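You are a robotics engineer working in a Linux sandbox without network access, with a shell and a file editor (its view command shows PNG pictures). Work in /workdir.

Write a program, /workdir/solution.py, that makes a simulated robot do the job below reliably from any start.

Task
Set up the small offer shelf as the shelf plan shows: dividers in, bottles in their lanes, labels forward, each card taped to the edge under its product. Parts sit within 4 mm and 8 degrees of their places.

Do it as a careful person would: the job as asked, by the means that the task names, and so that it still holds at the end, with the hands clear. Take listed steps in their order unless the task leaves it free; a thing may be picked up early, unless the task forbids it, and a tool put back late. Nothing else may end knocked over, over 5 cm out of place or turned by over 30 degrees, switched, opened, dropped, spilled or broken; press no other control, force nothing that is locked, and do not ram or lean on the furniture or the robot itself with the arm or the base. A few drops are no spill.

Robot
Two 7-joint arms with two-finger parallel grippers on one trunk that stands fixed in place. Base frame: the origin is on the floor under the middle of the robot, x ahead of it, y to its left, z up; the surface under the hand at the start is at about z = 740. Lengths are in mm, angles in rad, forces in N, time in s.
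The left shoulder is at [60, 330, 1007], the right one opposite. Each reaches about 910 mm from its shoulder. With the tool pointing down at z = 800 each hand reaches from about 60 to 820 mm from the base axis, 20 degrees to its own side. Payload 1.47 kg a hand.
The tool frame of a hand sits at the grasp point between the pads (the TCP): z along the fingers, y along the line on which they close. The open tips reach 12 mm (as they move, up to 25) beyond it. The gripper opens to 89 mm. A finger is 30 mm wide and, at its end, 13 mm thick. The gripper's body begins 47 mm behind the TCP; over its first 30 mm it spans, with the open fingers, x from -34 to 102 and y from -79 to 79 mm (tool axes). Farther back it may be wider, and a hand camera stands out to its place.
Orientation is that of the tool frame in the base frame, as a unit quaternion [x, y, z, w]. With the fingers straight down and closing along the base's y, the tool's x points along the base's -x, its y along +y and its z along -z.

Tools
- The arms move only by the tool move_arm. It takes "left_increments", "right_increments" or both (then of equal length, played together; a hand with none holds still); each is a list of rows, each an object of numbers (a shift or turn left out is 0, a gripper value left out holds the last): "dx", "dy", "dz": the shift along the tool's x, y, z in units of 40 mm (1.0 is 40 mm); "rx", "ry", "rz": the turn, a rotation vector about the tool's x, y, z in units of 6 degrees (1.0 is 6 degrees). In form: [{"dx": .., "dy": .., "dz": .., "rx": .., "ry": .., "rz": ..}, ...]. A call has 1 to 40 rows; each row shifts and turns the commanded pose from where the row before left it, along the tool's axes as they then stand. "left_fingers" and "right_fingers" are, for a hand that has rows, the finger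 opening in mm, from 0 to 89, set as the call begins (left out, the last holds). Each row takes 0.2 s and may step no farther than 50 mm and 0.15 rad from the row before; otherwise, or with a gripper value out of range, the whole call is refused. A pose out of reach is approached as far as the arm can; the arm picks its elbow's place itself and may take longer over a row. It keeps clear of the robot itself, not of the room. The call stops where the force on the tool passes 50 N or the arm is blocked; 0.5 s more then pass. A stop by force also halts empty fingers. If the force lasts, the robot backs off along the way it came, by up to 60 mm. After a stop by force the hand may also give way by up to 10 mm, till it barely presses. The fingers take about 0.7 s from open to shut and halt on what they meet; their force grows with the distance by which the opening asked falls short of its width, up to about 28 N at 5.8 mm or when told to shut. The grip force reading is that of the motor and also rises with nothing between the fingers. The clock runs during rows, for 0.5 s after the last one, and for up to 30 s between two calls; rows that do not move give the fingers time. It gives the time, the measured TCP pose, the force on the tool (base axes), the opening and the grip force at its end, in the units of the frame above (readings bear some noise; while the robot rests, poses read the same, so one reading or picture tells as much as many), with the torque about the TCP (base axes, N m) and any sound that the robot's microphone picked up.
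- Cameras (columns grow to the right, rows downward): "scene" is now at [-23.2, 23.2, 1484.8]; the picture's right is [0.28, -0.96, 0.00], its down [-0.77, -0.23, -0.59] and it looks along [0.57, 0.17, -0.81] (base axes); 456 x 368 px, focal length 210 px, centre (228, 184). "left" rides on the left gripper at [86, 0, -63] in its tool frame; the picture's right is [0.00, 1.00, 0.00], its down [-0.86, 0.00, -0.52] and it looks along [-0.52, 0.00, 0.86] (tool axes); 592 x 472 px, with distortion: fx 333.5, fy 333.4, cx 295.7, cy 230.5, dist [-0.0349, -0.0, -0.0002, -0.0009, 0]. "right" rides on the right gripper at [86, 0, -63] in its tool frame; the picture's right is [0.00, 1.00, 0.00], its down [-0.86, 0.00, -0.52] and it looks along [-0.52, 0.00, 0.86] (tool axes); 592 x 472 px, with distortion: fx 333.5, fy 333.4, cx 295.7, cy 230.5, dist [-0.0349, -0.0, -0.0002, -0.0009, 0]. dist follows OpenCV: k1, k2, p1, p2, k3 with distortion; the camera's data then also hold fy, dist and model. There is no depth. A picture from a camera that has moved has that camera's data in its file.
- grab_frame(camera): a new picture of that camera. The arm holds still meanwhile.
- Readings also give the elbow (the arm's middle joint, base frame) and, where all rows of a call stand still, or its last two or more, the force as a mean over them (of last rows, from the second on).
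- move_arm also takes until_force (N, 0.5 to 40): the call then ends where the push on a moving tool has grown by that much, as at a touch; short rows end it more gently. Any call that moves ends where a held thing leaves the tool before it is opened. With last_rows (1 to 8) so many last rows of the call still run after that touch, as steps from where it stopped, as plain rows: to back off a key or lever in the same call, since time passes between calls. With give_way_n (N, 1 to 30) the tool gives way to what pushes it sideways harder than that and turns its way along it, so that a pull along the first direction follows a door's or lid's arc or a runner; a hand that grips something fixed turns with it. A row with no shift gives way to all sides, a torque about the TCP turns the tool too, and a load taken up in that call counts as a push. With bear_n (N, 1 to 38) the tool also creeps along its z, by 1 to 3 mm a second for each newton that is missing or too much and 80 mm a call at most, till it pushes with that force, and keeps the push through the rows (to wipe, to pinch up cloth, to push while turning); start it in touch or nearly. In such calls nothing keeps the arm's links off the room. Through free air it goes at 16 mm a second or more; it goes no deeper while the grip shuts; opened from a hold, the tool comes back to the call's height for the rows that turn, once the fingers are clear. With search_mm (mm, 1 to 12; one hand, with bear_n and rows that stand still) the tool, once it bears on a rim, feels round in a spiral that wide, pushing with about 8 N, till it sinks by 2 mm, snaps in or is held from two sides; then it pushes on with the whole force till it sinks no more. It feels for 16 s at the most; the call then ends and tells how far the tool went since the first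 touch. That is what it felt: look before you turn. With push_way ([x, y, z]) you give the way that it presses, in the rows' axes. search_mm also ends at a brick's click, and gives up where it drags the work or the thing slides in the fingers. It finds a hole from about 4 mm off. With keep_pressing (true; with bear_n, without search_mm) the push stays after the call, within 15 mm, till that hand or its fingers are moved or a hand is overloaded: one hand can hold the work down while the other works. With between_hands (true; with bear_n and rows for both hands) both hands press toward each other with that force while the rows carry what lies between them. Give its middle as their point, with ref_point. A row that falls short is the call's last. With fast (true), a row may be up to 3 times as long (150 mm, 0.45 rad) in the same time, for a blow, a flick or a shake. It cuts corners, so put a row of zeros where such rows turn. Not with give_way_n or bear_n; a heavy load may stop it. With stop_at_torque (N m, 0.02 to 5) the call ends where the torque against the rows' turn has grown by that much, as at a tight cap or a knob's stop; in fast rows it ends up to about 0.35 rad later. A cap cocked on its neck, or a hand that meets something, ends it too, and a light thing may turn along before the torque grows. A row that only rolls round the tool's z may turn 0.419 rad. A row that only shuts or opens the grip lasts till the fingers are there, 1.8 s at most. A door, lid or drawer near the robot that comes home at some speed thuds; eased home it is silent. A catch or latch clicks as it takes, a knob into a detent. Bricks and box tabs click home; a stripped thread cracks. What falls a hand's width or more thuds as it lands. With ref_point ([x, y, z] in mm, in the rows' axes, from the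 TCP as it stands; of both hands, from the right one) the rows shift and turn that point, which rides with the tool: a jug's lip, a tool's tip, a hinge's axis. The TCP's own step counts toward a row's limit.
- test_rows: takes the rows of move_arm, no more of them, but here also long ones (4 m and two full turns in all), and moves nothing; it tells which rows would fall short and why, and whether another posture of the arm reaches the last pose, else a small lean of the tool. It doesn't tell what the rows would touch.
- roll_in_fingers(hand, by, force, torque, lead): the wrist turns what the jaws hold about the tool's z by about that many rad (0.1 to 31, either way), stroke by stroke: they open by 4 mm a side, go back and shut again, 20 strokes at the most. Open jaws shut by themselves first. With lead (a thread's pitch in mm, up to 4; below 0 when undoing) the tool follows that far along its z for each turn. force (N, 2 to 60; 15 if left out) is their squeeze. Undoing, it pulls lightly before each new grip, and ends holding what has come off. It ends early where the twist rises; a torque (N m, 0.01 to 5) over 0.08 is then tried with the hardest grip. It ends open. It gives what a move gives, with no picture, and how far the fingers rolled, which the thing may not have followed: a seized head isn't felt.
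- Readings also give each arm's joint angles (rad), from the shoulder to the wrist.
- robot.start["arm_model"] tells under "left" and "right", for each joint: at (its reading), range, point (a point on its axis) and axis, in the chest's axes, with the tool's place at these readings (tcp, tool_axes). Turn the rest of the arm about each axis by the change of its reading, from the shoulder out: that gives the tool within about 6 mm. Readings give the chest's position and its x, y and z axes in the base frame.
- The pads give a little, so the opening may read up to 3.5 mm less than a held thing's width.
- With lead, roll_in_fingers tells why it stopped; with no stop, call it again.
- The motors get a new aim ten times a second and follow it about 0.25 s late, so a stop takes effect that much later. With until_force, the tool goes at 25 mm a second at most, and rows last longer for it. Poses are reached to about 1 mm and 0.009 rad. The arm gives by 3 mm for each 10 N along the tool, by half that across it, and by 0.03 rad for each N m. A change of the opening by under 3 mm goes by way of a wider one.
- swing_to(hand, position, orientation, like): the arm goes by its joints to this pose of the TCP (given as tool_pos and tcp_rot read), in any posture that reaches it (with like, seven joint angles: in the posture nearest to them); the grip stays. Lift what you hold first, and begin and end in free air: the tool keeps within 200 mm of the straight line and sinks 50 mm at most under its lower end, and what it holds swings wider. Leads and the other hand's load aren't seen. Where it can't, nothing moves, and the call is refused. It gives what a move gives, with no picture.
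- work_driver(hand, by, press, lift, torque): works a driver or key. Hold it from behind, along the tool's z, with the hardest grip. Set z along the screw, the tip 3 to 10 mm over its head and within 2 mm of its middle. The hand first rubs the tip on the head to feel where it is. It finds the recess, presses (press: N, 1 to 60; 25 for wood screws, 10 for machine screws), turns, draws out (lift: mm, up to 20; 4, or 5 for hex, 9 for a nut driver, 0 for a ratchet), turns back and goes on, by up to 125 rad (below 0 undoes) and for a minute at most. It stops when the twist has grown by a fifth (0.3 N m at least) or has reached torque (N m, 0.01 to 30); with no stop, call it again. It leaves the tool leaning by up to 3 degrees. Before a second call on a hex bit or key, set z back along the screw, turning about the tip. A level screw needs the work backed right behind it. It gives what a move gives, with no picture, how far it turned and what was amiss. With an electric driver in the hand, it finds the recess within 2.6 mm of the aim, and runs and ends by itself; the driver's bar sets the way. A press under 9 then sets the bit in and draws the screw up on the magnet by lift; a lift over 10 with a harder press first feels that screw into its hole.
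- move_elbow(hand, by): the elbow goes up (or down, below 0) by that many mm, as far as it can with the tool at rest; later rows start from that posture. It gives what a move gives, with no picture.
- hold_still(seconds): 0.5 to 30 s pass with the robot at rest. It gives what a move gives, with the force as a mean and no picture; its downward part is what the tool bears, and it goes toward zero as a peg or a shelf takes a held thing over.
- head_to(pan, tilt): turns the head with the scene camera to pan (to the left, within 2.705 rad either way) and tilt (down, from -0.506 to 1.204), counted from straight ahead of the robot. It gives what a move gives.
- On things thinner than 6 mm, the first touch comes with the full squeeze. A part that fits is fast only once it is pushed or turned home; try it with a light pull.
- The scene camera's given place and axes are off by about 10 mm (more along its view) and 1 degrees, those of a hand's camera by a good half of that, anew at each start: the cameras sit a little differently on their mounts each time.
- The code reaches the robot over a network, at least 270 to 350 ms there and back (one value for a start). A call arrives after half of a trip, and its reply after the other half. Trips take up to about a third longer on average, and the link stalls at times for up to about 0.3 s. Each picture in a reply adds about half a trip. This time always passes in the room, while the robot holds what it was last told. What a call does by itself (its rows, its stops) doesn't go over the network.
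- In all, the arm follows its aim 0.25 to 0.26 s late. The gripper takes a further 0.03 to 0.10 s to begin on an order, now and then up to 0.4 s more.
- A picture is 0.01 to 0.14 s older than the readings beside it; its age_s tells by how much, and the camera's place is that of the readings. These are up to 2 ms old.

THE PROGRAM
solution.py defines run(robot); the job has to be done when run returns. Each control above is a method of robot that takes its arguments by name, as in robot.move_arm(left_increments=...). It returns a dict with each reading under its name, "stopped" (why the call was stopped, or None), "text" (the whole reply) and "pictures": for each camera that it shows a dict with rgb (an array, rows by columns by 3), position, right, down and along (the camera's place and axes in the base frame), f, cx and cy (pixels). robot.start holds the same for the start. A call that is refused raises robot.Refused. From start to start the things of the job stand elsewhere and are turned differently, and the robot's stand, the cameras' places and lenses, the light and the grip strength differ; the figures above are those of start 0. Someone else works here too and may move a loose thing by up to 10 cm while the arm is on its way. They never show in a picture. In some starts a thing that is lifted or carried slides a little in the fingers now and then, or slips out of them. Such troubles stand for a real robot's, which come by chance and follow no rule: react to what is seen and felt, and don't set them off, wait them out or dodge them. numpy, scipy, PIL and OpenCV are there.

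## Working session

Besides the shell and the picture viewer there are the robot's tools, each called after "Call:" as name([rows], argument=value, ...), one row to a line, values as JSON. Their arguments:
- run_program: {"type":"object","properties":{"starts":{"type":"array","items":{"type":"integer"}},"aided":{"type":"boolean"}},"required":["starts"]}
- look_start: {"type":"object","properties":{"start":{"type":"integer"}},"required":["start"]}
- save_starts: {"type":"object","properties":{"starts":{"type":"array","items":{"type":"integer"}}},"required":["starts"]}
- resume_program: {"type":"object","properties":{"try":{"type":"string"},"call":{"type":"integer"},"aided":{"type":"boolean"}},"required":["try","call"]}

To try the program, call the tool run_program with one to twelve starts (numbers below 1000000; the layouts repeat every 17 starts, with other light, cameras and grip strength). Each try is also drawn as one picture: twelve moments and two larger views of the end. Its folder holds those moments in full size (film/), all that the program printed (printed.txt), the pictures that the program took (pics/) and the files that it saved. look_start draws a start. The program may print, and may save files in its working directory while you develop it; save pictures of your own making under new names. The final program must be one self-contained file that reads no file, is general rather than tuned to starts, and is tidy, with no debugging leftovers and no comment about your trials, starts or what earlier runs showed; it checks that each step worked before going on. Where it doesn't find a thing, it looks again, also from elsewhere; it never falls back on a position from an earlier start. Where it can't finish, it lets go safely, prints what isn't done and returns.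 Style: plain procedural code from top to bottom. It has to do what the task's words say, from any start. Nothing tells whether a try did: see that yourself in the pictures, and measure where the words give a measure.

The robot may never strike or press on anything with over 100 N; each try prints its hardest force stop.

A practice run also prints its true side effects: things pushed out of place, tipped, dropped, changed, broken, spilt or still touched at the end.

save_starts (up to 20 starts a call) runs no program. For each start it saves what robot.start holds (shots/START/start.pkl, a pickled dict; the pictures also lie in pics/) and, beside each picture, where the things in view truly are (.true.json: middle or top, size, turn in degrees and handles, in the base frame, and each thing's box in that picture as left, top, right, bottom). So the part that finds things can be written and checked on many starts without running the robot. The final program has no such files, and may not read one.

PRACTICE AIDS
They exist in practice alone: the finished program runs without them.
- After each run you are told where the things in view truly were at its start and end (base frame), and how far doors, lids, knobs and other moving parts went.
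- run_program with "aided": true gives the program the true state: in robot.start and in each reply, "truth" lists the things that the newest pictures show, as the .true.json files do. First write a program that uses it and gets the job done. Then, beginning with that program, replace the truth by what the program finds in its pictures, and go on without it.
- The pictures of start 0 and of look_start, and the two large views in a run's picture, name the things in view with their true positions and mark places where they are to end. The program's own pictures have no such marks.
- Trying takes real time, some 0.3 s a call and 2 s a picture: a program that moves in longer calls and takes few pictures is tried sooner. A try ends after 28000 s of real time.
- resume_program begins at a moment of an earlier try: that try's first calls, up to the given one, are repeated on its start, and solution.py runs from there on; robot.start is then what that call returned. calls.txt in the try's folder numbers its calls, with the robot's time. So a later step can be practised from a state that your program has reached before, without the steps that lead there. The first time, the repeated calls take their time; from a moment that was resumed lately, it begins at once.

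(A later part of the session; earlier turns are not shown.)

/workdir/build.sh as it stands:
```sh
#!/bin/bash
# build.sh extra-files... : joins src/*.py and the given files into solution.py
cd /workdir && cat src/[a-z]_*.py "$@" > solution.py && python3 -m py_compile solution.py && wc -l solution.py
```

```bash
cd /workdir; ./build.sh dev/tail_log.py; cat src/d_camera.py src/e_shelf.py src/f_colour.py
```

```text
2060 solution.py
# ---------------------------------------------------------------- cameras

LENS = shift(86, 0, -63) @ turn(0, -0.5439, 0) @ turn(0, 0, np.pi / 2)


def mounted(view, error):
    """The view with its camera's place corrected by the mount's error (mm, then 1/300 rad)."""
    pose = view.given @ shift(*error[:3]) @ turn(*error[3:] / 300)
    return SimpleNamespace(**{**vars(view), "pose": pose, "eye": pose[:3, 3]})


def project(view, points):
    local = (np.asarray(points, float) - view.eye) @ view.pose[:3, :3]
    x, y = (local[..., i] / np.maximum(local[..., 2], 1e-3) for i in (0, 1))
    k1, k2, p1, p2, k3 = view.distortion
    r2 = np.minimum(x * x + y * y, 3)
    radial = 1 + r2 * (k1 + r2 * (k2 + r2 * k3))
    return np.stack([x * radial + 2 * p1 * x * y + p2 * (r2 + 2 * x * x),
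                     y * radial + 2 * p2 * x * y + p1 * (r2 + 2 * y * y)], -1) * view.focal + view.centre


def sample(image, pixels, smooth=cv2.INTER_LINEAR):
    """The image's values at the pixels; 0 outside it."""
    flat = np.clip(pixels, -9, 9999).astype(np.float32).reshape(-1, 2)
    rows = np.pad(flat, ((0, -len(flat) % 256 or 256), (0, 0))).reshape(-1, 256, 2)
    values = cv2.remap(image, rows, None, smooth).reshape((-1,) + image.shape[2:])
    return values[:len(flat)].reshape(pixels.shape[:-1] + image.shape[2:])


def paint(mask, view, points, value):
    corners = np.clip(project(view, points), -3000, 3000).astype(np.int32)
    cv2.fillConvexPoly(mask, cv2.convexHull(corners), value)


def make_view(camera, picture):
    """A picture with its camera, a mask without the hand's own fingers, and the other hand's boxes."""
    given = shift(*picture["position"])
    given[:3, :3] = Rotation.from_matrix(np.column_stack([picture[k] for k in ("right", "down", "along")])).as_matrix()
    rgb = picture["rgb"].astype(np.float32)
    view = mounted(SimpleNamespace(
        camera=camera, given=given, rgb=rgb, features={}, focal=np.array([picture["f"], picture.get("fy", picture["f"])]),
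        centre=np.array([picture["cx"], picture["cy"]]), distortion=np.array(picture.get("dist", np.zeros(5)), float),
        clear=np.pad(np.ones((rgb.shape[0] - 8, rgb.shape[1] - 8), np.float32), 4), hand=[]), world.mount[camera])
    if camera in HANDS:
        view.hand, opening = hand_boxes(OTHER[camera]), world.reading[camera + "_width"]
        view.clear[-40:] = 0
        tip = 26 - 12.5 * (opening / 89) ** 3
        for side, (inner, outer, short) in itertools.product((-1, 1), ((-1, 12, 0), (3, 22, 28), (6, 46 - opening / 8, 52))):
            finger = grid((-16, 16), side * (opening / 2 + np.array([inner, outer])), (-55, tip - short))
            paint(view.clear, view, apply(pose_of(camera), finger), 0)
    return view


def photograph(camera):
    view = make_view(camera, world.robot.grab_frame(camera=camera)["pictures"][camera])
    return view if world.shelf is None else balance(view)


def screens(view, thing=None):
    """What can hide the thing in the view."""
    return as_room(scenery(thing) + view.hand)


def viewpoints(hand, eyes, target, roll=None):
    """Free poses of the hand from which its camera looks at the target, at most one for each eye."""
    room, arm, balls = obstacles(), other_arm(hand), balls_of(hand)
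    wanted = 0.5 * lean_and_roll(hand, world.aim[hand])[1] if roll is None else roll
    for eye in eyes:
        along = unit(target - eye)
        right = unit(np.cross(along, (0.01, 1, 0.1)))
        camera = shift(*eye)
        camera[:3, :3] = np.column_stack([right, np.cross(along, right), along])
        options = []
        for spin in np.radians(np.arange(0, 360, 15)):
            pose = camera @ turn(0, 0, spin) @ inverse(LENS)
            lean, rolled = lean_and_roll(hand, pose)
            if stretch(hand, pose) < 632 and np.hypot(*(pose[:2, 3] - world.arm[hand].shoulder[:2])) > 220:
                options.append((abs(rolled - wanted) + max(np.linalg.norm(lean) - 0.9, 0) * 3, pose))
        for _, pose in sorted(options, key=lambda option: option[0]):
            joints = easy_joints(hand, pose)
            if joints is not None and gaps(np.vstack([carried(balls, [pose])[0], link_balls(hand, joints)]), room, arm).min() > 30:
                yield pose
                break


def look_from(hand, eyes, target, roll=None):
    """A view of the target from the first of the eyes that the hand's camera gets to; None if there is none."""
    for pose in itertools.islice(viewpoints(hand, eyes, target, roll), 4):
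        poses = way_to(hand, pose)
        if poses is not None:
            must(play(hand, poses, rest=3))
            view = photograph(hand)
            straighten_arm(hand)
            return view
    return None


def look(hand, eye, target, roll=None):
    """A view of the target from the eye, or from as near to it as the hand gets; None if it gets nowhere."""
    return look_from(hand, np.linspace(eye, world.arm[hand].shoulder + (300, 0, 200), 16), target, roll)


def look_at_face(hand, thing, pose, away, shunned=()):
    """A view of a thing's face (a card's front), as square and as little hidden as can be had, from a new side."""
    spots = apply(pose, {"bottle": grid((0,), (-15, 15), (25, 50, 75)), "divider": grid((0,), (-50, 50), (-5, -35)),
                         "card": grid((0,), (-40, 0, 40), (-5, -40))}[thing.kind])
    room, target, options = as_room(scenery(thing) + hand_boxes(OTHER[hand])), spots.mean(0), []
    for azimuth, height in np.radians(grid(range(0, 360, 20), (25, 35, 45, 55, 65, 80))):
        way = np.array([np.cos(azimuth) * np.cos(height), np.sin(azimuth) * np.cos(height), np.sin(height)])
        facing = -way @ pose[:3, 0] if thing.kind == "card" else abs(way @ pose[:3, 0])
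        eye = target + away * way
        if facing > 0.25 and all(np.linalg.norm(eye - view.eye) > 100 for view in shunned):
            shown = in_sight(eye, spots, room).mean()
            options.append((min(facing, 0.65) * shown ** 2 - np.linalg.norm(eye - world.aim[hand][:3, 3]) / 3000, eye))
    return look_from(hand, [eye for _, eye in sorted(options, key=lambda option: -option[0])], target)


def on_shelf(*point):
    return apply(world.shelf, point)


# ---------------------------------------------------------------- fitting outlines to pictures

BRIGHTER, DARKER, ANY, DARK_LINE = range(4)


def stroke(start, end, outward, look, spacing=6.0):
    """An edge as rows of: a point, the way along it, the way out across it, and how it looks from inside out."""
    start, end = np.array(start, float), np.array(end, float)
    points = np.linspace(start, end, max(2, round(np.linalg.norm(end - start) / spacing)))
    return np.hstack([points, np.tile([*unit(end - start), *outward, look], (len(points), 1))])


def find_edges(view, pose, outline, reach, colour=None):
    """Where the picture shows the outline, with the colour inside it: (the points seen, their pixels, the normals there)."""
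    points = apply(pose, outline[:, :3])
    pixels = project(view, points)
    along = project(view, points + outline[:, 3:6] @ pose[:3, :3].T) - pixels
    along /= np.maximum(np.linalg.norm(along, axis=1, keepdims=True), 1e-9)
    normals = along[:, ::-1] * (-1, 1)
    normals *= np.sign(((project(view, points + outline[:, 6:9] @ pose[:3, :3].T) - pixels) * normals).sum(1))[:, None]
    steps = np.arange(-reach - 3, reach + 3.01, 0.25)
    across = pixels[:, None] + steps[:, None] * normals[:, None]
    profile = np.mean([sample(view.rgb, across + k * along[:, None], cv2.INTER_CUBIC) for k in (-2, -1, 0, 1, 2)], 0)
    profile /= np.maximum(profile.mean((1, 2), keepdims=True), 0) + 20
    slope = gaussian_filter1d(profile, 3, axis=1, order=1) * 4
    answers = [slope.mean(2), -slope.mean(2), np.sqrt((slope ** 2).mean(2)),
               gaussian_filter1d(profile.mean(2), 4, axis=1, order=2) * 40]
    answer = np.choose(outline[:, 9:].astype(int), answers)[:, 12:-12]
    steps, rows = steps[12:-12], np.arange(len(outline))
    peaks = (answer[:, 1:-1] > answer[:, :-2]) & (answer[:, 1:-1] >= answer[:, 2:])
    merit = np.minimum(answer[:, 1:-1], 0.25) * peaks * np.exp(-0.5 * (steps[1:-1] / reach) ** 2)
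    if colour is not None:
        shown = sample(feature(view, colour), across) / 255
        inside = np.max([shown[:, 13 - k:-13 - k] for k in (4, 8, 12)], 0)
        merit *= np.clip(0.35 + inside - 0.8 * shown[:, 23:-3], 0.1, 1)
    best = merit.argmax(1) + 1
    before, peak, after = (answer[rows, best + k] for k in (-1, 0, 1))
    offset = steps[best] + 0.125 * (before - after) / np.minimum(before - 2 * peak + after, -1e-9)
    seen = (merit.max(1) > 0.012) & (sample(view.clear, across[:, [8, -9]]).min(1) > 0.99)
    return outline[seen, :3], (pixels + normals * offset[:, None])[seen], normals[seen]


def visible(view, pose, outline, room=None):
    points = apply(pose, outline[:, :3])
    shown = sample(view.clear, project(view, points)) > 0.99
    return outline[shown if room is None else shown & in_sight(view.eye, points, room)]


def misses(view, pose, edges):
    points, pixels, normals = edges
    return ((project(view, apply(pose, points)) - pixels) * normals).sum(1)


# ---------------------------------------------------------------- the shelf

def shelf_outline(eye):
    """The shelf's edges that show from the eye, in its own frame."""
    parts = [stroke((28, y, 0), (125, y, 0), (0, side, 0), BRIGHTER, 8)
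             for side in (-1, 1) for y in PITCH * np.arange(-2, 3) + side * 3.7]
    parts += [stroke((x, -205, z), (x, 205, z), outward, look, 8) for x, z, outward, look, shown in (
        (0, 0, (-1, 0, 0), BRIGHTER, eye[0] > 5), (DECK_DEPTH, 0, (1, 0, 0), BRIGHTER, eye[0] < 140),
        (21.2, 0, (1, 0, 0), DARK_LINE, True), (146.9, 40.9, (0, 0, -1), BRIGHTER, eye[0] < 100)) if shown]
    return np.vstack(parts)


def spot_shelf(view, near, span):
    """The shelf's rough pose within the span round a pose: a blue deck with five dark slots. None if there is none."""
    logs = np.log(view.rgb + 8)
    blue = logs[..., 2] - logs[..., 0]
    grey = logs.mean(2)
    xs, ys = np.arange(-60, 200, 3.0), np.arange(-279, 280, 3.0)
    x, y = np.meshgrid(xs, ys, indexing="ij")
    deck = (x > 0) & (x < DECK_DEPTH) & (np.abs(y) < DECK_HALF)
    around = (x < -30) | (x > DECK_DEPTH) | (np.abs(y) > DECK_HALF + 12)
    slots = deck & (x > 21) & (x < 135) & (np.abs(wrap(y / PITCH * 2 * np.pi)) < 0.2)
    best = (0.25, None)
    for yaw in np.radians(np.arange(-span[1], span[1] + 1, 2)):
        frame = near @ turn(0, 0, yaw)
        wide = [np.arange(axis[0] - span[0], axis[-1] + span[0] + 1, 3.0) for axis in (xs, ys)]
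        pixels = project(view, apply(frame, grid(*wide, (0,)))).reshape(len(wide[0]), len(wide[1]), 2)
        seen = sample(view.clear, pixels) > 0.99
        flat_blue, flat_grey = sample(blue, pixels), sample(grey, pixels)
        blueness = np.clip((flat_blue - np.percentile(flat_blue[seen], 25) - 0.1) * 5, 0, 1)
        lines = np.clip((cv2.blur(flat_grey, (9, 1)) - flat_grey) * 3, 0, 1)
        score = sum(cv2.matchTemplate((image * seen).astype(np.float32), pattern.astype(np.float32), cv2.TM_CCORR)
                    for image, pattern in ((blueness, deck / deck.sum() - around / around.sum()), (lines, slots / slots.sum())))
        row, column = np.unravel_index(score.argmax(), score.shape)
        if score.max() > best[0]:
            best = (score.max(), frame @ shift(3 * row - span[0], 3 * column - span[0], 0))
    return best[1]


def fit_shelf(views, start):
    """Fits the shelf's pose and the errors of both camera mounts: (share of its edges seen, pose, errors)."""
    def placed(values):
        errors = dict(zip(HANDS, (values[4:10], values[10:])))
        return start @ upright(*values[:3], values[3] / 300), [mounted(view, errors[view.camera]) for view in views]

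    def residuals(values):
        shelf, moved = placed(values)
        return np.concatenate([misses(view, shelf, edges) for view, edges in zip(moved, found)] + [values / slack])

    values, slack = np.zeros(16), np.array([15, 15, 3] + [15] * 13)
    for reach in (14, 10, 7, 5, 3, 2, 2):
        shelf, moved = placed(values)
        shown = [visible(view, shelf, shelf_outline(apply(inverse(shelf), view.eye))) for view in moved]
        found = [find_edges(view, shelf, outline, reach) for view, outline in zip(moved, shown)]
        values = least_squares(residuals, values, loss="cauchy", f_scale=max(0.4, reach / 4), max_nfev=12).x
    return np.sum(np.abs(residuals(values)) < 0.8) / (sum(map(len, shown)) + 50), placed(values)[0], values[4:]


def calibrate(views):
    """Sets the shelf's pose and the errors of the camera mounts from the views. False if they do not agree on them."""
    fits = [fit_shelf(views, world.shelf @ shift(x, 0, 0)) for x in (0, -12, -24, 12)]
    world.dbg = [round(f[0], 2) for f in fits]
    share, shelf, errors = max(fits, key=lambda each: each[0])
    if share < 0.58:
        return False
    world.shelf = shelf
    world.mount.update(left=errors[:6], right=errors[6:])
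    return True


# ---------------------------------------------------------------- colours, and searching by them

TABLE_COLOUR = np.array([180, 175, 155], np.float32)

# Hue in degrees, saturation and brightness as ranges, in a picture balanced to the table's colour.
COLOURS = {
    "floor wash": ((20, 35), (0.60, 1), (50, 400)), "floor wash cap": ((5, 28), (0.17, 0.58), (35, 150)),
    "surface cleaner": ((102, 152), (0.12, 0.42), (80, 400)), "surface cleaner cap": ((140, 176), (0.2, 0.65), (30, 135)),
    "bath cleaner": ((-48, -12), (0.27, 1), (30, 400)), "bath cleaner cap": ((24, 41), (0.19, 0.42), (185, 400)),
    "toilet gel": ((174, 200), (0.45, 1), (30, 400)), "toilet gel cap": ((35, 47), (0.55, 1), (140, 400)),
    "floor wash card": ((20, 38), (0.22, 1), (70, 400)), "surface cleaner card": ((88, 136), (0.12, 0.4), (40, 400)),
    "bath cleaner card": ((-40, 10), (0.08, 1), (30, 400)), "toilet gel card": ((154, 200), (0.1, 1), (25, 400)),
    "header": ((85, 140), (0.2, 0.7), (20, 110)), "yellow": ((50, 66), (0.5, 1), (70, 400)),
}


def balance(view):
    """Scales the view's colours so that the table has its usual one."""
    points = on_shelf(0, 0, 0) + grid(range(-160, 440, 12), range(-640, 380, 12), (-DECK_HEIGHT,))
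    pixels = project(view, points)
    colours = sample(view.rgb, pixels[(sample(view.clear, pixels) > 0.99) & in_sight(view.eye, points, screens(view))])
    known = world.cast.get(view.camera)
    if known is not None:
        colours = colours[np.abs(np.log((colours + 1) / (colours[:, 1:2] + 1) / known)).max(1) < 0.07]
    if len(colours) > 60:
        table = np.percentile(colours, 65, axis=0)
        world.cast.setdefault(view.camera, table / table[1])
    else:
        table = world.cast.get(view.camera, TABLE_COLOUR / 175) * np.percentile(view.rgb[..., 1], 70)
    view.rgb = (view.rgb * TABLE_COLOUR / table).astype(np.float32)
    return view


def within(values, bounds, soft):
    return np.clip(np.minimum(values - bounds[0], bounds[1] + soft * (bounds[1] == 1) - values) / soft + 0.5, 0, 1)


def feature(view, name):
    """A picture, 0 to 255, of how well each pixel answers to the name."""
    if name not in view.features:
        rgb = cv2.GaussianBlur(view.rgb, (0, 0), 0.7) + 1
        hue, saturation, value = cv2.split(cv2.cvtColor(rgb, cv2.COLOR_RGB2HSV))
        if name in ("white line", "white patch"):
            blue, reach = rgb[..., 2], 17 if name == "white line" else 111
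            around = cv2.morphologyEx(cv2.medianBlur(blue, 5), cv2.MORPH_OPEN, np.ones((reach, reach), np.uint8))
            image = np.clip((0.92 - around / blue) / 0.12, 0, 1) * np.clip((blue - 130) / 50, 0, 1)
            image *= np.clip((0.15 - saturation) / 0.06, 0, 1)
        elif name == "ink":
            image = np.clip((175 - rgb[..., 2]) / 80, 0, 1)
        else:
            hues, saturations, values = COLOURS[name]
            image = (within((hue + 90) % 360 - 90, hues, (hues[1] - hues[0]) / 3) * within(saturation, saturations, 0.08)
                     * within(value, values, 25))
        view.features[name] = (255 * image).astype(np.uint8)
    return view.features[name]


def unexplained(view, room, known):
    """The view with the depth to which each pixel sees freely: none where it shows one of the known boxes."""
    pixels = grid(*(np.arange(1.5, size, 4) for size in view.clear.shape))[:, ::-1]
    rays = cv2.undistortPoints((pixels - view.centre)[:, None] / view.focal, np.eye(3), view.distortion)[:, 0]
    rays = np.pad(rays, ((0, 0), (0, 1)), constant_values=1) @ view.pose[:3, :3].T
    depth = depths(view.eye, rays, room)
    if known:
        depth[depths(view.eye, rays, as_room(known)) < depth + 1] = 0
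    depth = depth.reshape(len(view.clear) // 4, -1).repeat(4, 0).repeat(4, 1)
    return SimpleNamespace(**{**vars(view), "depth": (depth + 8) * (view.clear > 0.99)})


def likeness(views, pattern, poses):
    """How well each pose fits the pattern: rows of a feature, its weight, its points and the side it shows on, or 0."""
    score = np.zeros(len(poses))
    for name, weight, points, side in pattern:
        spots = np.asarray(points, float) @ poses[:, :3, :3].transpose(0, 2, 1) + poses[:, None, :3, 3]
        total, count = np.zeros((2, *spots.shape[:2]), np.float32)
        for view in views:
            pixels, away = project(view, spots), (spots - view.eye) @ view.pose[:3, 2]
            seen = (sample(view.depth, pixels, cv2.INTER_NEAREST) > away) & (away > 20)
            if side:
                way = view.eye - poses[:, :3, 3]
                seen &= (side * (way * poses[:, :3, 0]).sum(1) > 0.2 * np.linalg.norm(way, axis=1))[:, None]
            total += seen * sample(feature(view, name), pixels) / 255
            count += seen
        score += weight * (total / np.maximum(count, 1 if side else min(len(views), 2))).mean(1)
    return score


def strayed(pose, steps):
    """The pose shifted and turned in its own frame by each row of steps."""
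    moves = np.tile(np.eye(4), (len(steps), 1, 1))
    moves[:, :3, 3], moves[:, :3, :3] = steps[:, :3], Rotation.from_rotvec(steps[:, 3:]).as_matrix()
    return pose @ moves


def best_poses(views, pattern, poses, spread, count):
    """The likeliest few of the poses that differ from each other, each improved by trying others round it."""
    rng, found = np.random.default_rng(0), []
    scores = np.concatenate([likeness(views, pattern, part) for part in np.array_split(poses, len(poses) // 4000 + 1)])
    middle = np.mean([np.mean(points, 0) for _, _, points, _ in pattern], 0)
    for _ in range(count):
        pose = poses[scores.argmax()]
        apart = np.linalg.norm((poses - pose)[:, :3] @ np.append(middle, 1), axis=1)
        scores[(apart < 22) & (np.abs(poses[:, :3, 0] @ pose[:3, 0]) > 0.7)] = -9
        for scale in (1, 0.7, 0.5, 0.3):
            steps = np.vstack([np.zeros(6), rng.normal(size=(120, 6)) * spread * scale])
            trials = strayed(pose @ shift(*middle), steps) @ shift(*-middle)
            likely = likeness(views, pattern, trials)
            pose = trials[likely.argmax()]
        found.append((likely.max(), pose))
    return sorted(found, key=lambda each: -each[0])


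def placed_at(spots, attitudes):
    poses = np.tile(attitudes, (len(spots), 1, 1, 1))
    poses[:, :, :3, 3] += spots[:, None]
    return poses.reshape(-1, 4, 4)


# ---------------------------------------------------------------- the plan

PLAN_LEAN, PLAN_PITCH = 0.436, 88.0


def read_plan(views):
    """Finds the plan behind the shelf and reads its products from left to right. False if it cannot be read."""
    def drawn(ys, heights):
        return apply(turn(0, PLAN_LEAN, 0), grid((0,), np.ravel(ys), heights))

    lanes = PLAN_PITCH * (1.5 - np.arange(4))
    pattern = [("ink", 0.5, drawn(np.add.outer(lanes, (-26, -10, 14)), (156, 168)), 0),
               ("ink", -0.5, drawn(np.add.outer(PLAN_PITCH * np.arange(-2, 3), (-16, 4)), (156, 168)), 0),
               ("ink", 0.5, np.vstack([drawn((-187, 187), (8, 30)), drawn(lanes, (84,))]), 0),
               ("ink", -0.5, drawn((-201, -172, -60, 60, 172, 201), (8, 30)), 0)]
    views = [unexplained(view, as_room(shelf_boxes()), []) for view in views]
    poses = world.shelf @ placed_at(grid(range(200, 380, 8), range(-200, 201, 8), (0,)),
                                    [turn(0, 0, yaw) for yaw in np.radians(range(-24, 25, 4))])
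    score, pose = best_poses(views, pattern, poses, np.array([5, 5, 0, 0, 0, 0.04]), 6)[0]
    shown = np.array([[likeness(views, [(product, 1, drawn(y + np.arange(-24, 15, 4), range(154, 173, 4)), 0)], pose[None])[0]
                       for product in PRODUCTS] for y in lanes])
    *_, rival, order = sorted(itertools.permutations(range(4)), key=lambda each: shown[range(4), each].sum())
    if score < 0.3 or shown[range(4), order].sum() < shown[range(4), rival].sum() + 0.35:
        return False
    world.plan, world.lanes = pose @ turn(0, PLAN_LEAN, 0), [PRODUCTS[i] for i in order]
    return True
```

```bash
cd /workdir; cat src/g_fit.py src/g_hunt.py
```

```text
# ---------------------------------------------------------------- what the things look like

# Heights on a bottle's shoulder and cap, with the half depth and the half width there.
FOOT = ((0, 15.2, 24.0), (4, 18.3, 27.0))
SHOULDERS = {
    "floor wash": ((98, 18.3, 27.2), (105, 17.6, 26.5), (112, 16.4, 24.5), (124.5, 13.7, 14.9)),
    "surface cleaner": ((105, 18.3, 27.2), (112, 18, 26.6), (117, 17.1, 24.6), (121, 15.5, 21.4), (124.5, 13.3, 14.8)),
    "bath cleaner": ((105, 18.3, 27.2), (112, 18.1, 26.9), (117, 17.5, 25.7), (121, 16.8, 22.7), (124.5, 14.2, 15.4)),
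    "toilet gel": ((85, 18.3, 27.2), (97, 17.7, 26), (105, 16.7, 24.4), (112, 15.2, 21), (124.5, 13.7, 13.8)),
}
CAP = ((131.1, 13.5, 13.5), (152, 13.5, 13.5), (153, 12.6, 12.6))
SQUARENESS = 3.6
# The half width, the foot and the top of the front label (side -1) and of the back label.
LABELS = {-1: (21, 15.8, 86), 1: (19.1, 18.5, 82.9)}


@functools.cache
def rings(levels):
    """Points round a bottle at each level; its section goes from round at the neck to nearly square."""
    angles, points = np.linspace(0, 2 * np.pi, 40, endpoint=False), []
    for z, depth, width in levels:
        power = 2 / np.interp(width, (13.5, 27), (2, SQUARENESS))
        x, y = (np.sign(part) * np.abs(part) ** power for part in (np.cos(angles), np.sin(angles)))
        points.append(np.column_stack([depth * x, width * y, np.full(len(x), z)]))
    return np.vstack(points)


def on_label(side, ys, zs):
    y, z = grid(ys, zs).T
    return np.column_stack([side * 19.1 * (1 - np.abs(y / 27) ** SQUARENESS) ** (1 / SQUARENESS), y, z])


def divider_face(x):
    arc = np.exp(1j * np.linspace(0, np.pi / 2, 6)) * 13 + (42.5 - 13j)
    return np.array([(x, side * spot.real, spot.imag) for side in (-1, 1) for spot in (*arc, 55.5 - 55j)])


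def silhouette(view, pose, points):
    """The outline of the convex hull of the points, and its corners in the picture."""
    pixels = project(view, apply(pose, points)).astype(np.float32)
    loop = cv2.convexHull(pixels, returnPoints=False)[:, 0]
    loop = np.append(loop, loop[0])
    length = np.append(0, np.cumsum(np.linalg.norm(np.diff(pixels[loop], axis=0), axis=1)))
    at = np.arange(0, length[-1] - 0.2, max(4, length[-1] / 120))
    spots, ahead = (np.column_stack([np.interp(at + k, length, axis) for axis in points[loop].T]) for k in (0, 0.2))
    ways = [way / np.linalg.norm(way, axis=1, keepdims=True) for way in (ahead - spots, spots - points.mean(0))]
    return np.column_stack([spots, *ways, np.full(len(at), ANY)]), pixels[loop]


def outlines(thing, view, pose, finely=True):
    """The thing's edges that show in the view, each with the colour inside it; a divider's faint ones only finely."""
    eye = apply(inverse(pose), view.eye)
    side = 1 if eye[0] > 0 else -1
    if thing.kind == "divider":
        near, far = divider_face(2.5 * side), divider_face(-2.5 * side)
        parts = [(silhouette(view, pose, np.vstack([near, far]))[0], "white patch")]
        return parts + [(silhouette(view, pose, near)[0], None)] if finely and abs(eye[0]) > 20 else parts
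    if thing.kind == "card":
        if eye[0] > -0.2 * np.linalg.norm(eye):
            return [(silhouette(view, pose, grid((-0.4, 0.4), (-45, 45), (-64, 0)))[0], None)]
        bands = (("header", 0, -15.4), (thing.product + " card", -15.4, -32), ("yellow", -32, -64))
        parts = [(stroke((-0.4, y, top - 2), (-0.4, y, foot + 2), (0, y, 0), ANY, 2.5), colour)
                 for colour, top, foot in bands for y in (-45, 45)]
        return parts + [(stroke((-0.4, -42, z), (-0.4, 42, z), (0, 0, up), ANY, 4), colour) for colour, z, up in (
            ("header", 0, 1), ("header", -15.4, -1), ("yellow", -32, 1), ("yellow", -64, -1))]
    cap, corners = silhouette(view, pose, rings(CAP))
    body = silhouette(view, pose, rings(FOOT + SHOULDERS[thing.product]))[0]
    uncovered = [cv2.pointPolygonTest(corners, tuple(pixel), True) < -2 for pixel in project(view, apply(pose, body[:, :3]))]
    parts = [(cap, thing.product + " cap"), (body[uncovered], thing.product)]
    half, low, high = LABELS[side]
    for ys, zs, along, inward in (((-half, half), np.arange(low + 3, high, 6), (0, 0, 1), (0, -1, 0)),
                                  (np.linspace(3 - half, half - 3, 8), (low, high), (0, 1, 0), (0, 0, -1))):
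        spots = on_label(side, ys, zs)
        normals = spots * (1, 0.35, 0)
        facing = ((eye - spots) * normals).sum(1) / np.linalg.norm(eye - spots, axis=1) / np.linalg.norm(normals, axis=1)
        rows = np.column_stack([spots, np.tile(along, (len(spots), 1)), np.sign(spots - (0, 0, 50)) * inward, np.full(len(spots), ANY)])
        parts.append((rows[facing > 0.2], thing.product))
    return parts


# ---------------------------------------------------------------- fitting a thing to pictures

# How far a pose may stray from a guess: along x, y and z in mm, and about them in rad.
STANDING = {"bottle": np.array([30, 30, 0.4, 0.003, 0.003, 1.0]), "divider": np.array([30, 30, 0.4, 0.003, 0.012, 1.0]),
            "card": np.array([30, 30, 0.4, 0.003, 0.04, 1.0])}
LOOSE = np.array([30, 30, 30, 0.5, 0.5, 0.5])
# How many pixels from the outline an edge is looked for, round by round.
REACHES = (10, 6, 4, 3, 2, 2)


def stand_under(thing, pose):
    """The part of its rack or holder that a plate must stand in, to be upright just above the table."""
    if thing.kind == "bottle" or tilt_of(pose) > 0.12 or not TABLE_Z + 60 < pose[2, 3] < TABLE_Z + 74:
        return []
    depth, width, height = (25, 50, 22) if thing.kind == "divider" else (15, 56, 16)
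    return [box(upright(*pose[:2, 3], TABLE_Z, yaw_of(pose)), (-depth, -width, 0), (depth, width, height))]


def edges_of(thing, view, pose, reach, room):
    """The edges of the thing that are found in the view, and how many could have been."""
    found, expected = [], 0
    for outline, colour in outlines(thing, view, pose, finely=reach <= 3):
        outline = visible(view, pose, outline, room) if len(outline) else outline
        if len(outline):
            found.append(find_edges(view, pose, outline, reach, colour))
            expected += len(outline)
    return [np.vstack(part) for part in zip(*found)] or [np.zeros((0, width)) for width in (3, 2, 2)], expected


def refine(thing, views, guess, slack, frame=None, reaches=REACHES):
    """Moves the guess, in the frame or its own, until the thing's edges lie on those in the views.

    Gives the pose, the share of all edges that agree with it, and for each view how many do and how many could.
    """
    frame = guess if frame is None else frame
    to_frame = inverse(frame) @ guess
    rooms = [as_room(scenery(thing) + view.hand + stand_under(thing, guess)) for view in views]

    def placed(values):
        return frame @ shift(*values[:3] * slack[:3]) @ turn(*values[3:] * slack[3:]) @ to_frame

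    def residuals(values):
        pose = placed(values)
        return [misses(view, pose, edges) for view, (edges, _) in zip(views, found)]

    values = np.zeros(6)
    for reach in reaches:
        found = [edges_of(thing, view, placed(values), reach, room) for view, room in zip(views, rooms)]
        miss, step = np.concatenate(residuals(values)), np.zeros(6)
        slopes = np.column_stack([(np.concatenate(residuals(values + probe)) - miss) * 1e3 for probe in np.eye(6) / 1e3])
        for scale in np.array([1, 0.7, 0.5, 0.4]) * max(reach / 2, 1.5):
            weighted = slopes.T / (1 + ((miss + slopes @ step) / scale) ** 2) / max(reach, 4)
            step = np.linalg.solve(weighted @ slopes + np.eye(6), -weighted @ miss - values)
        values = values + step
    agree = np.array([np.sum(np.abs(miss) < 1) for miss in residuals(values)])
    expected = np.array([count for _, count in found])
    return SimpleNamespace(pose=placed(values), share=agree.sum() / (expected.sum() + 10), agree=agree, expected=expected)


def best_fit(thing, views, guesses, slack, frame=None, lead=0.0, reaches=REACHES):
    """The best of the fits from the guesses; the first of them has the lead."""
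    fits = [refine(thing, views, guess, slack, frame, reaches) for guess in guesses]
    return max(fits, key=lambda fit: fit.share + lead * (fit is fits[0]))



# ---------------------------------------------------------------- finding things

MIDDLE = {"bottle": (0, 0, 76), "divider": (0, 0, -27.5), "card": (0, 0, -32)}
# The heights of a thing's frame above the table, and above the deck, at which it can stand.
LEVELS = {"bottle": ((0,), (0,)), "divider": ((63, 55), (43, 55)), "card": ((70,), (70,))}


def middle_of(thing):
    return apply(thing.pose, MIDDLE[thing.kind])


def over_deck(points):
    x, y, _ = apply(inverse(world.shelf), points).T
    return (x > 0) & (x < DECK_DEPTH) & (np.abs(y) < DECK_HALF)


def ground_under(points):
    return np.where(over_deck(points), world.shelf[2, 3], TABLE_Z)


def stands(pose):
    return tilt_of(pose) < 0.12


def slack_of(thing, pose):
    return STANDING[thing.kind] if stands(pose) else LOOSE


def pattern_of(thing, standing):
    """The colours on a thing and round it; a search begins from the middle of the first row."""
    if thing.kind == "bottle":
        return [(thing.product, 0.3, grid((0,), (-19, 0, 19), (92, 104)), 0),
                (thing.product, 0.3, grid((0,), (-24, 24), (8, 35, 62)), 0),
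                (thing.product + " cap", 0.4, grid((-6, 6), (-6, 6), (138, 149)), 0)]
    if thing.kind == "card":
        ys = np.linspace(-42, 42, 7)
        return [("header", 0.3, grid((0,), ys, (-3, -12.5)), -1), (thing.product + " card", 0.45, grid((0,), ys, (-18, -29)), -1),
                ("yellow", 0.25, np.vstack([grid((0,), ys, (-33.7,)), grid((0,), (-43.5, 0, 43.5), (-39, -45))]), -1)]
    if standing:
        return [("white line", 1.0, grid((0,), range(-48, 49, 8), (-1,)), 0),
                ("white line", -0.5, np.vstack([grid((0,), (-70, -62, 62, 70), (-1,)), grid((-9, 9), (-30, 0, 30), (2,))]), 0)]
    return [("white patch", 1.0, grid((0,), (-50, -25, 0, 25, 50), (-6, -27.5, -49)), 0),
            ("white patch", -0.8, np.vstack([grid((0,), (-64, 64), (-8, -27, -47)), grid((0,), (-40, 0, 40), (9, -64))]), 0)]


def look_alikes(thing, pose, standing):
    """The pose, and those that the thing's colours do not tell from it."""
    if thing.kind == "bottle":
        return [pose @ turn(0, 0, spin) for spin in (0, 0.8, 1.6, -0.8)]
    if standing or thing.kind == "card":
        return [pose @ shift(x, y, 0) for x, y in ((0, 0), (3.5, 0), (-3.5, 0), (0, 6), (0, -6))]
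    return [pose, pose @ shift(0, 0, -55) @ turn(np.pi, 0, 0)]


def set_level(thing, pose):
    """The pose set exactly upright at a height where the thing stands, if it is nearly so; else None."""
    point = pose[:3, 3]
    for level in ground_under(point) + np.array(LEVELS[thing.kind][int(over_deck(point))]):
        if stands(pose) and abs(point[2] - level) < 3.5:
            return upright(*point[:2], level, yaw_of(pose))
    return None


def product_on(card, pose, views):
    """The product whose colour the band of a card at that pose shows; None if the views do not tell."""
    views = [unexplained(view, screens(view, card), []) for view in views]
    band = grid((0,), range(-42, 43, 3), (-20, -23.5, -27))
    shown = [likeness(views, [(product + " card", 1, band, -1)], pose[None])[0] for product in PRODUCTS]
    return PRODUCTS[np.argmax(shown)] if max(shown) > 0.2 else None


def is_other_card(thing, views):
    return thing.kind == "card" and product_on(thing, thing.pose, views) not in (thing.product, None)


def hunt(thing, views, standing):
    """Searches the views for the thing, standing as things do at the start or lying anyhow. Gives a fit or None."""
    pattern, thin = pattern_of(thing, standing), standing and thing.kind != "bottle"
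    spots = apply(world.shelf, grid(range(-330, 480, 4 if thin else 8), range(-760, 560, 4 if thin else 8), (0,)))
    spots[:, 2] = ground_under(spots)
    core, yaws = pattern[0][2].mean(0), [turn(0, 0, yaw) for yaw in np.radians(range(0, 360, 10 if thin else 20))]
    if standing:
        spots[:, 2] += core[2] + np.where(over_deck(spots), *(levels[0] for levels in LEVELS[thing.kind][::-1]))
        attitudes, spread = np.array(yaws), np.array([2.5, 6, 0, 0, 0, 0.06] if thin else [4, 4, 0, 0, 0, 0.5])
    else:
        spots = np.vstack([spots + (0, 0, height) for height in ((20, 45, 70) if thing.kind == "bottle" else (3, 22, 42, 62))])
        spots = np.vstack([spots, apply(world.shelf, grid((-1,), range(-230, 231, 5), (-10, 0, 10)))])
        tilts = [turn(0, tilt, 0) for tilt in (1.57, 1.9, 1.15, 0.7, 0.3, 0)] + [turn(0, 1.57, 0) @ turn(0, 0, 0.5), turn(1.57, 0, 0)]
        attitudes, spread = np.array([yaw @ tilt for yaw in yaws for tilt in tilts]), np.array([5, 5, 5, 0.12, 0.12, 0.12])
    views = [unexplained(view, screens(view, thing), loose_boxes(thing)) for view in views]
    evidence = likeness(views, [(pattern[0][0], 1, [(0, 0, 0)], 0)], placed_at(spots, [np.eye(4)]))
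    spots = spots[np.argsort(-evidence * np.random.default_rng(0).uniform(0.6, 1, len(spots)))[:200]]
    fits = []
    for likely, pose in best_poses(views, pattern, placed_at(spots, attitudes @ shift(*-core)), spread, 4):
        if likely > 0.2 and (not fits or likely > 0.6 * fits[0].likely):
            seeing = [view for view in views if sample(view.clear, project(view, apply(pose, core))) > 0]
            seeing = sorted(seeing, key=lambda view: np.linalg.norm(view.eye - pose[:3, 3]))[:5] or views
            for guess in look_alikes(thing, pose, standing):
                fit = refine(thing, seeing, guess, slack_of(thing, pose) if standing else LOOSE)
                fit.likely, fit.views = likeness(views, pattern, fit.pose[None])[0], seeing
                fits.append(fit)
    fits = [fit for fit in fits if thing.kind != "card" or product_on(thing, fit.pose, fit.views) == thing.product]
    fit = max(fits, key=lambda each: each.share + each.likely, default=None)
    world.dbg = fit
    least = {"bottle": (0.45, 0.22), "divider": (0.55, 0.4), "card": (0.6, 0.22)}[thing.kind]
    return fit if fit and fit.share > least[0] and fit.likely > least[1] else None


def locate(thing, views, anyhow):
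    """Sets the thing's pose from the views, if they show it."""
    fits = [hunt(thing, views, standing) for standing in (True, False)[:1 + anyhow]]
    fit = max(filter(None, fits), key=lambda each: each.share, default=None)
    if fit is None:
        return
    level = set_level(thing, fit.pose)
    thing.pose = fit.pose if level is None else refine(thing, fit.views, level, slack_of(thing, level)).pose
    thing.views, thing.faced = [] if thing.kind == "divider" and level is not None else fit.views[:2], False
    world.stands += stand_under(thing, thing.pose)


def confirm(thing, views, slack=None):
    """Corrects the thing's pose by new views of it; raises where the last of them does not show it there."""
    guesses = [thing.pose]
    if slack is None:
        guesses += ([thing.pose @ turn(0, 0, spin) for spin in (0.25, -0.25, 0.7, -0.7)] if thing.kind == "bottle"
                    else [thing.pose @ shift(x, 0, 0) for x in (3.5, -3.5, 7, -7)])
    for used, least in ((thing.views + views, 0.45), (views, 0.6)):
        fit = best_fit(thing, used, guesses, slack_of(thing, thing.pose) if slack is None else slack, lead=0.02)
        note("confirm", thing, fit)
        if fit.agree[-1] >= least * fit.expected[-1]:
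            thing.pose, thing.views = fit.pose, used[-2:]
            return
    raise RuntimeError(f"the {name_of(thing)} is not where it was")


def read_label(thing, view):
    """Turns the bottle's frame so that its front is the side with the coloured label, if the view tells which that is."""
    eye = apply(inverse(thing.pose), view.eye) - (0, 0, 60)
    side = 1 if eye[0] > 0 else -1
    spots = apply(thing.pose, on_label(side, range(-14, 15), range(51, 68)))
    pixels = project(view, spots)
    shown = (sample(view.clear, pixels) > 0.99) & in_sight(view.eye, spots, screens(view, thing))
    if abs(eye[0]) < 0.35 * np.linalg.norm(eye) or shown.mean() < 0.9:
        return
    colours = sample(cv2.GaussianBlur(view.rgb, (0, 0), 1.2), pixels[shown]) + 1
    colours /= colours.mean(1, keepdims=True)
    gaudy = np.ptp(colours, axis=1).mean() + 3 * np.linalg.norm(colours.std(0))
    if not 0.38 < gaudy < 0.56:
        thing.faced = True
        if (gaudy > 0.5) != (side < 0):
            thing.pose = thing.pose @ turn(0, 0, np.pi)


def hands_by_nearness(point):
    """Both hands, first the one that is nearer to the point or already at work."""
    return sorted(HANDS, key=lambda hand: np.linalg.norm(world.arm[hand].shoulder - point) + 80 * is_parked(hand))


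def view_face(thing, pose, away, shunned=()):
    """A view of a thing's face by either hand, or None."""
    for hand in hands_by_nearness(pose[:3, 3]):
        park(OTHER[hand])
        view = look_at_face(hand, thing, pose, away, shunned)
        if view is not None:
            return view
    return None


def study(thing):
    """Looks closely at a thing's face before it is moved: is it the right card, which way does a bottle's label point?"""
    seen = []
    while len(seen) < 4:
        view = view_face(thing, thing.pose, 260.0 if thing.kind == "bottle" else 220.0, seen)
        if view is None:
            return
        seen.append(view)
        confirm(thing, [view])
        if thing.kind == "bottle":
            read_label(thing, view)
        elif is_other_card(thing, [view]):
            raise RuntimeError(f"the {name_of(thing)} is not where it was")
        if thing.faced or thing.kind != "bottle":
            return


def look_round(x, y, eyes):
    """Views of a spot of the table, given in the shelf's frame, from eyes given relative to it."""
    views, target = [], on_shelf(x, y, -50)
    hand = hands_by_nearness(target)[0]
    park(OTHER[hand])
    for eye in eyes:
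        views.append(look(hand, on_shelf(x + eye[0], y + eye[1], eye[2]), target))
    return [view for view in views if view is not None]


def review(views, slack=None):
    """Checks each thing that shows well in the views, and forgets the place of one that is not there."""
    for thing in [thing for thing in world.things if thing.pose is not None]:
        leans = (0, 0.15, -0.15) if thing.kind == "divider" and stands(thing.pose) else (0,)
        guesses = [thing.pose @ shift(0, 0, -55) @ turn(0, lean, 0) @ shift(0, 0, 55) for lean in leans]
        fit = best_fit(thing, views, guesses, slack_of(thing, thing.pose) if slack is None else slack[thing.kind], lead=0.08, reaches=(5, 3, 2, 2))
        note("review", thing, fit)
        if fit.expected.sum() > 100 and (fit.share < 0.3 or is_other_card(thing, views)):
            lose(thing, middle_of(thing))
        elif fit.expected.sum() > 100 and fit.share > 0.5 and slack is not None:
            thing.pose = fit.pose


def lose(thing, near):
    thing.pose, thing.near, thing.views, thing.faced = None, near, [], False


def lost_things():
    return [thing for thing in world.things if thing.pose is None and thing.searches < 4]


def search():
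    """Looks for the things whose places are unknown: first where they were last, then all over the table."""
    near = apply(inverse(world.shelf), lost_things()[0].near)[:2]
    spots = sorted([(-90, 300), (220, 300), (-130, 0), (210, 0), (-90, -330), (200, -330), (50, -620)],
                   key=lambda spot: np.linalg.norm(near - spot))
    world.unseen = [box(np.eye(4), (180, -900, 0), (1200, 900, TABLE_Z + 160))]
    if any(thing.kind == "bottle" for thing in lost_things()):
        world.unseen.append(box(world.shelf, (0, -DECK_HALF, 0), (DECK_DEPTH, DECK_HALF, 160)))
    views = []
    try:
        for x, y in [near] + spots:
            new = look_round(x, y, ((-170, 0, 230), (30, 110, 300), (30, -110, 300)))
            if new:
                review(new)
                views = (views + new)[-9:]
                for thing in lost_things():
                    locate(thing, views, anyhow=True)
            if not lost_things():
                break
    finally:
        world.unseen = []
        for thing in lost_things():
            thing.searches += 2


def survey():
    """Finds the shelf, the cameras' errors, the plan and the things."""
    world.unseen = [box(np.eye(4), (180, -900, 0), (1200, 900, 910)), box(np.eye(4), (630, -500, 0), (1200, 500, 1100))]
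    for pan, offset in ((0.0, 0), (0.3, 30), (-0.3, -30)):
        for hand in HANDS:
            park(hand)
        world.shelf = None
        world.reading = world.robot.head_to(pan=pan, tilt=0.92)
        world.shelf = spot_shelf(photograph("scene"), shift(520, 0, TABLE_Z + DECK_HEIGHT), (270, 24))
        if world.shelf is None:
            continue
        world.unseen[1] = box(world.shelf @ shift(230, 0, 0) @ turn(0, PLAN_LEAN, 0), (-3, -400, -34), (60, 400, 270))
        views = []
        for hand, side in SIDE.items():
            park(OTHER[hand])
            for eye, target, roll in (((50, 80, 340), (70, 60, 0), 0), ((50, 130, 230), (75, 110, 0), -side * 1.7),
                                      ((50, 130, 230), (75, 110, 0), side * 1.7), ((-70, 90, 300), (210, 20, 30), None)):
                view = look(hand, on_shelf(eye[0] + offset, side * eye[1], eye[2]), on_shelf(target[0], side * target[1], target[2]), roll)
                if view is not None and not views:
                    closer = spot_shelf(view, world.shelf, (75, 4))
                    world.shelf = world.shelf if closer is None else closer
                views += [view] * (view is not None)
        if len(views) > 5 and calibrate(views):
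            views = [mounted(view, world.mount[view.camera]) for view in views]
            if read_plan(views):
                break
    else:
        raise RuntimeError("the shelf or its plan is not found")
    world.unseen = world.unseen[:1]
    rack = look_round(50, -350, ((-90, 0, 270), (70, 20, 290)))
    views += rack + look_round(-40, 330, ((-80, 0, 330),)) + look_round(220, 330, ((-50, 0, 340),))
    for thing in world.things:
        if thing.kind == "bottle":
            locate(thing, views, anyhow=False)
    if all(thing.pose is not None for thing in world.things if thing.kind == "bottle"):
        world.unseen = [box(np.eye(4), (180, -900, 0), (1200, 900, TABLE_Z + 75))]
    card = next(thing for thing in world.things if thing.kind == "card")
    front = [view_face(card, world.shelf @ shift(-110, y, 70 - DECK_HEIGHT), 260.0) for y in (170, 0, -170)]
    front = [view for view in front if view is not None]
    for kind, among in (("card", front), ("divider", rack + views[4:8])):
        for thing in world.things:
            if thing.kind == kind and among:
                locate(thing, among, anyhow=False)
    world.unseen = []
```

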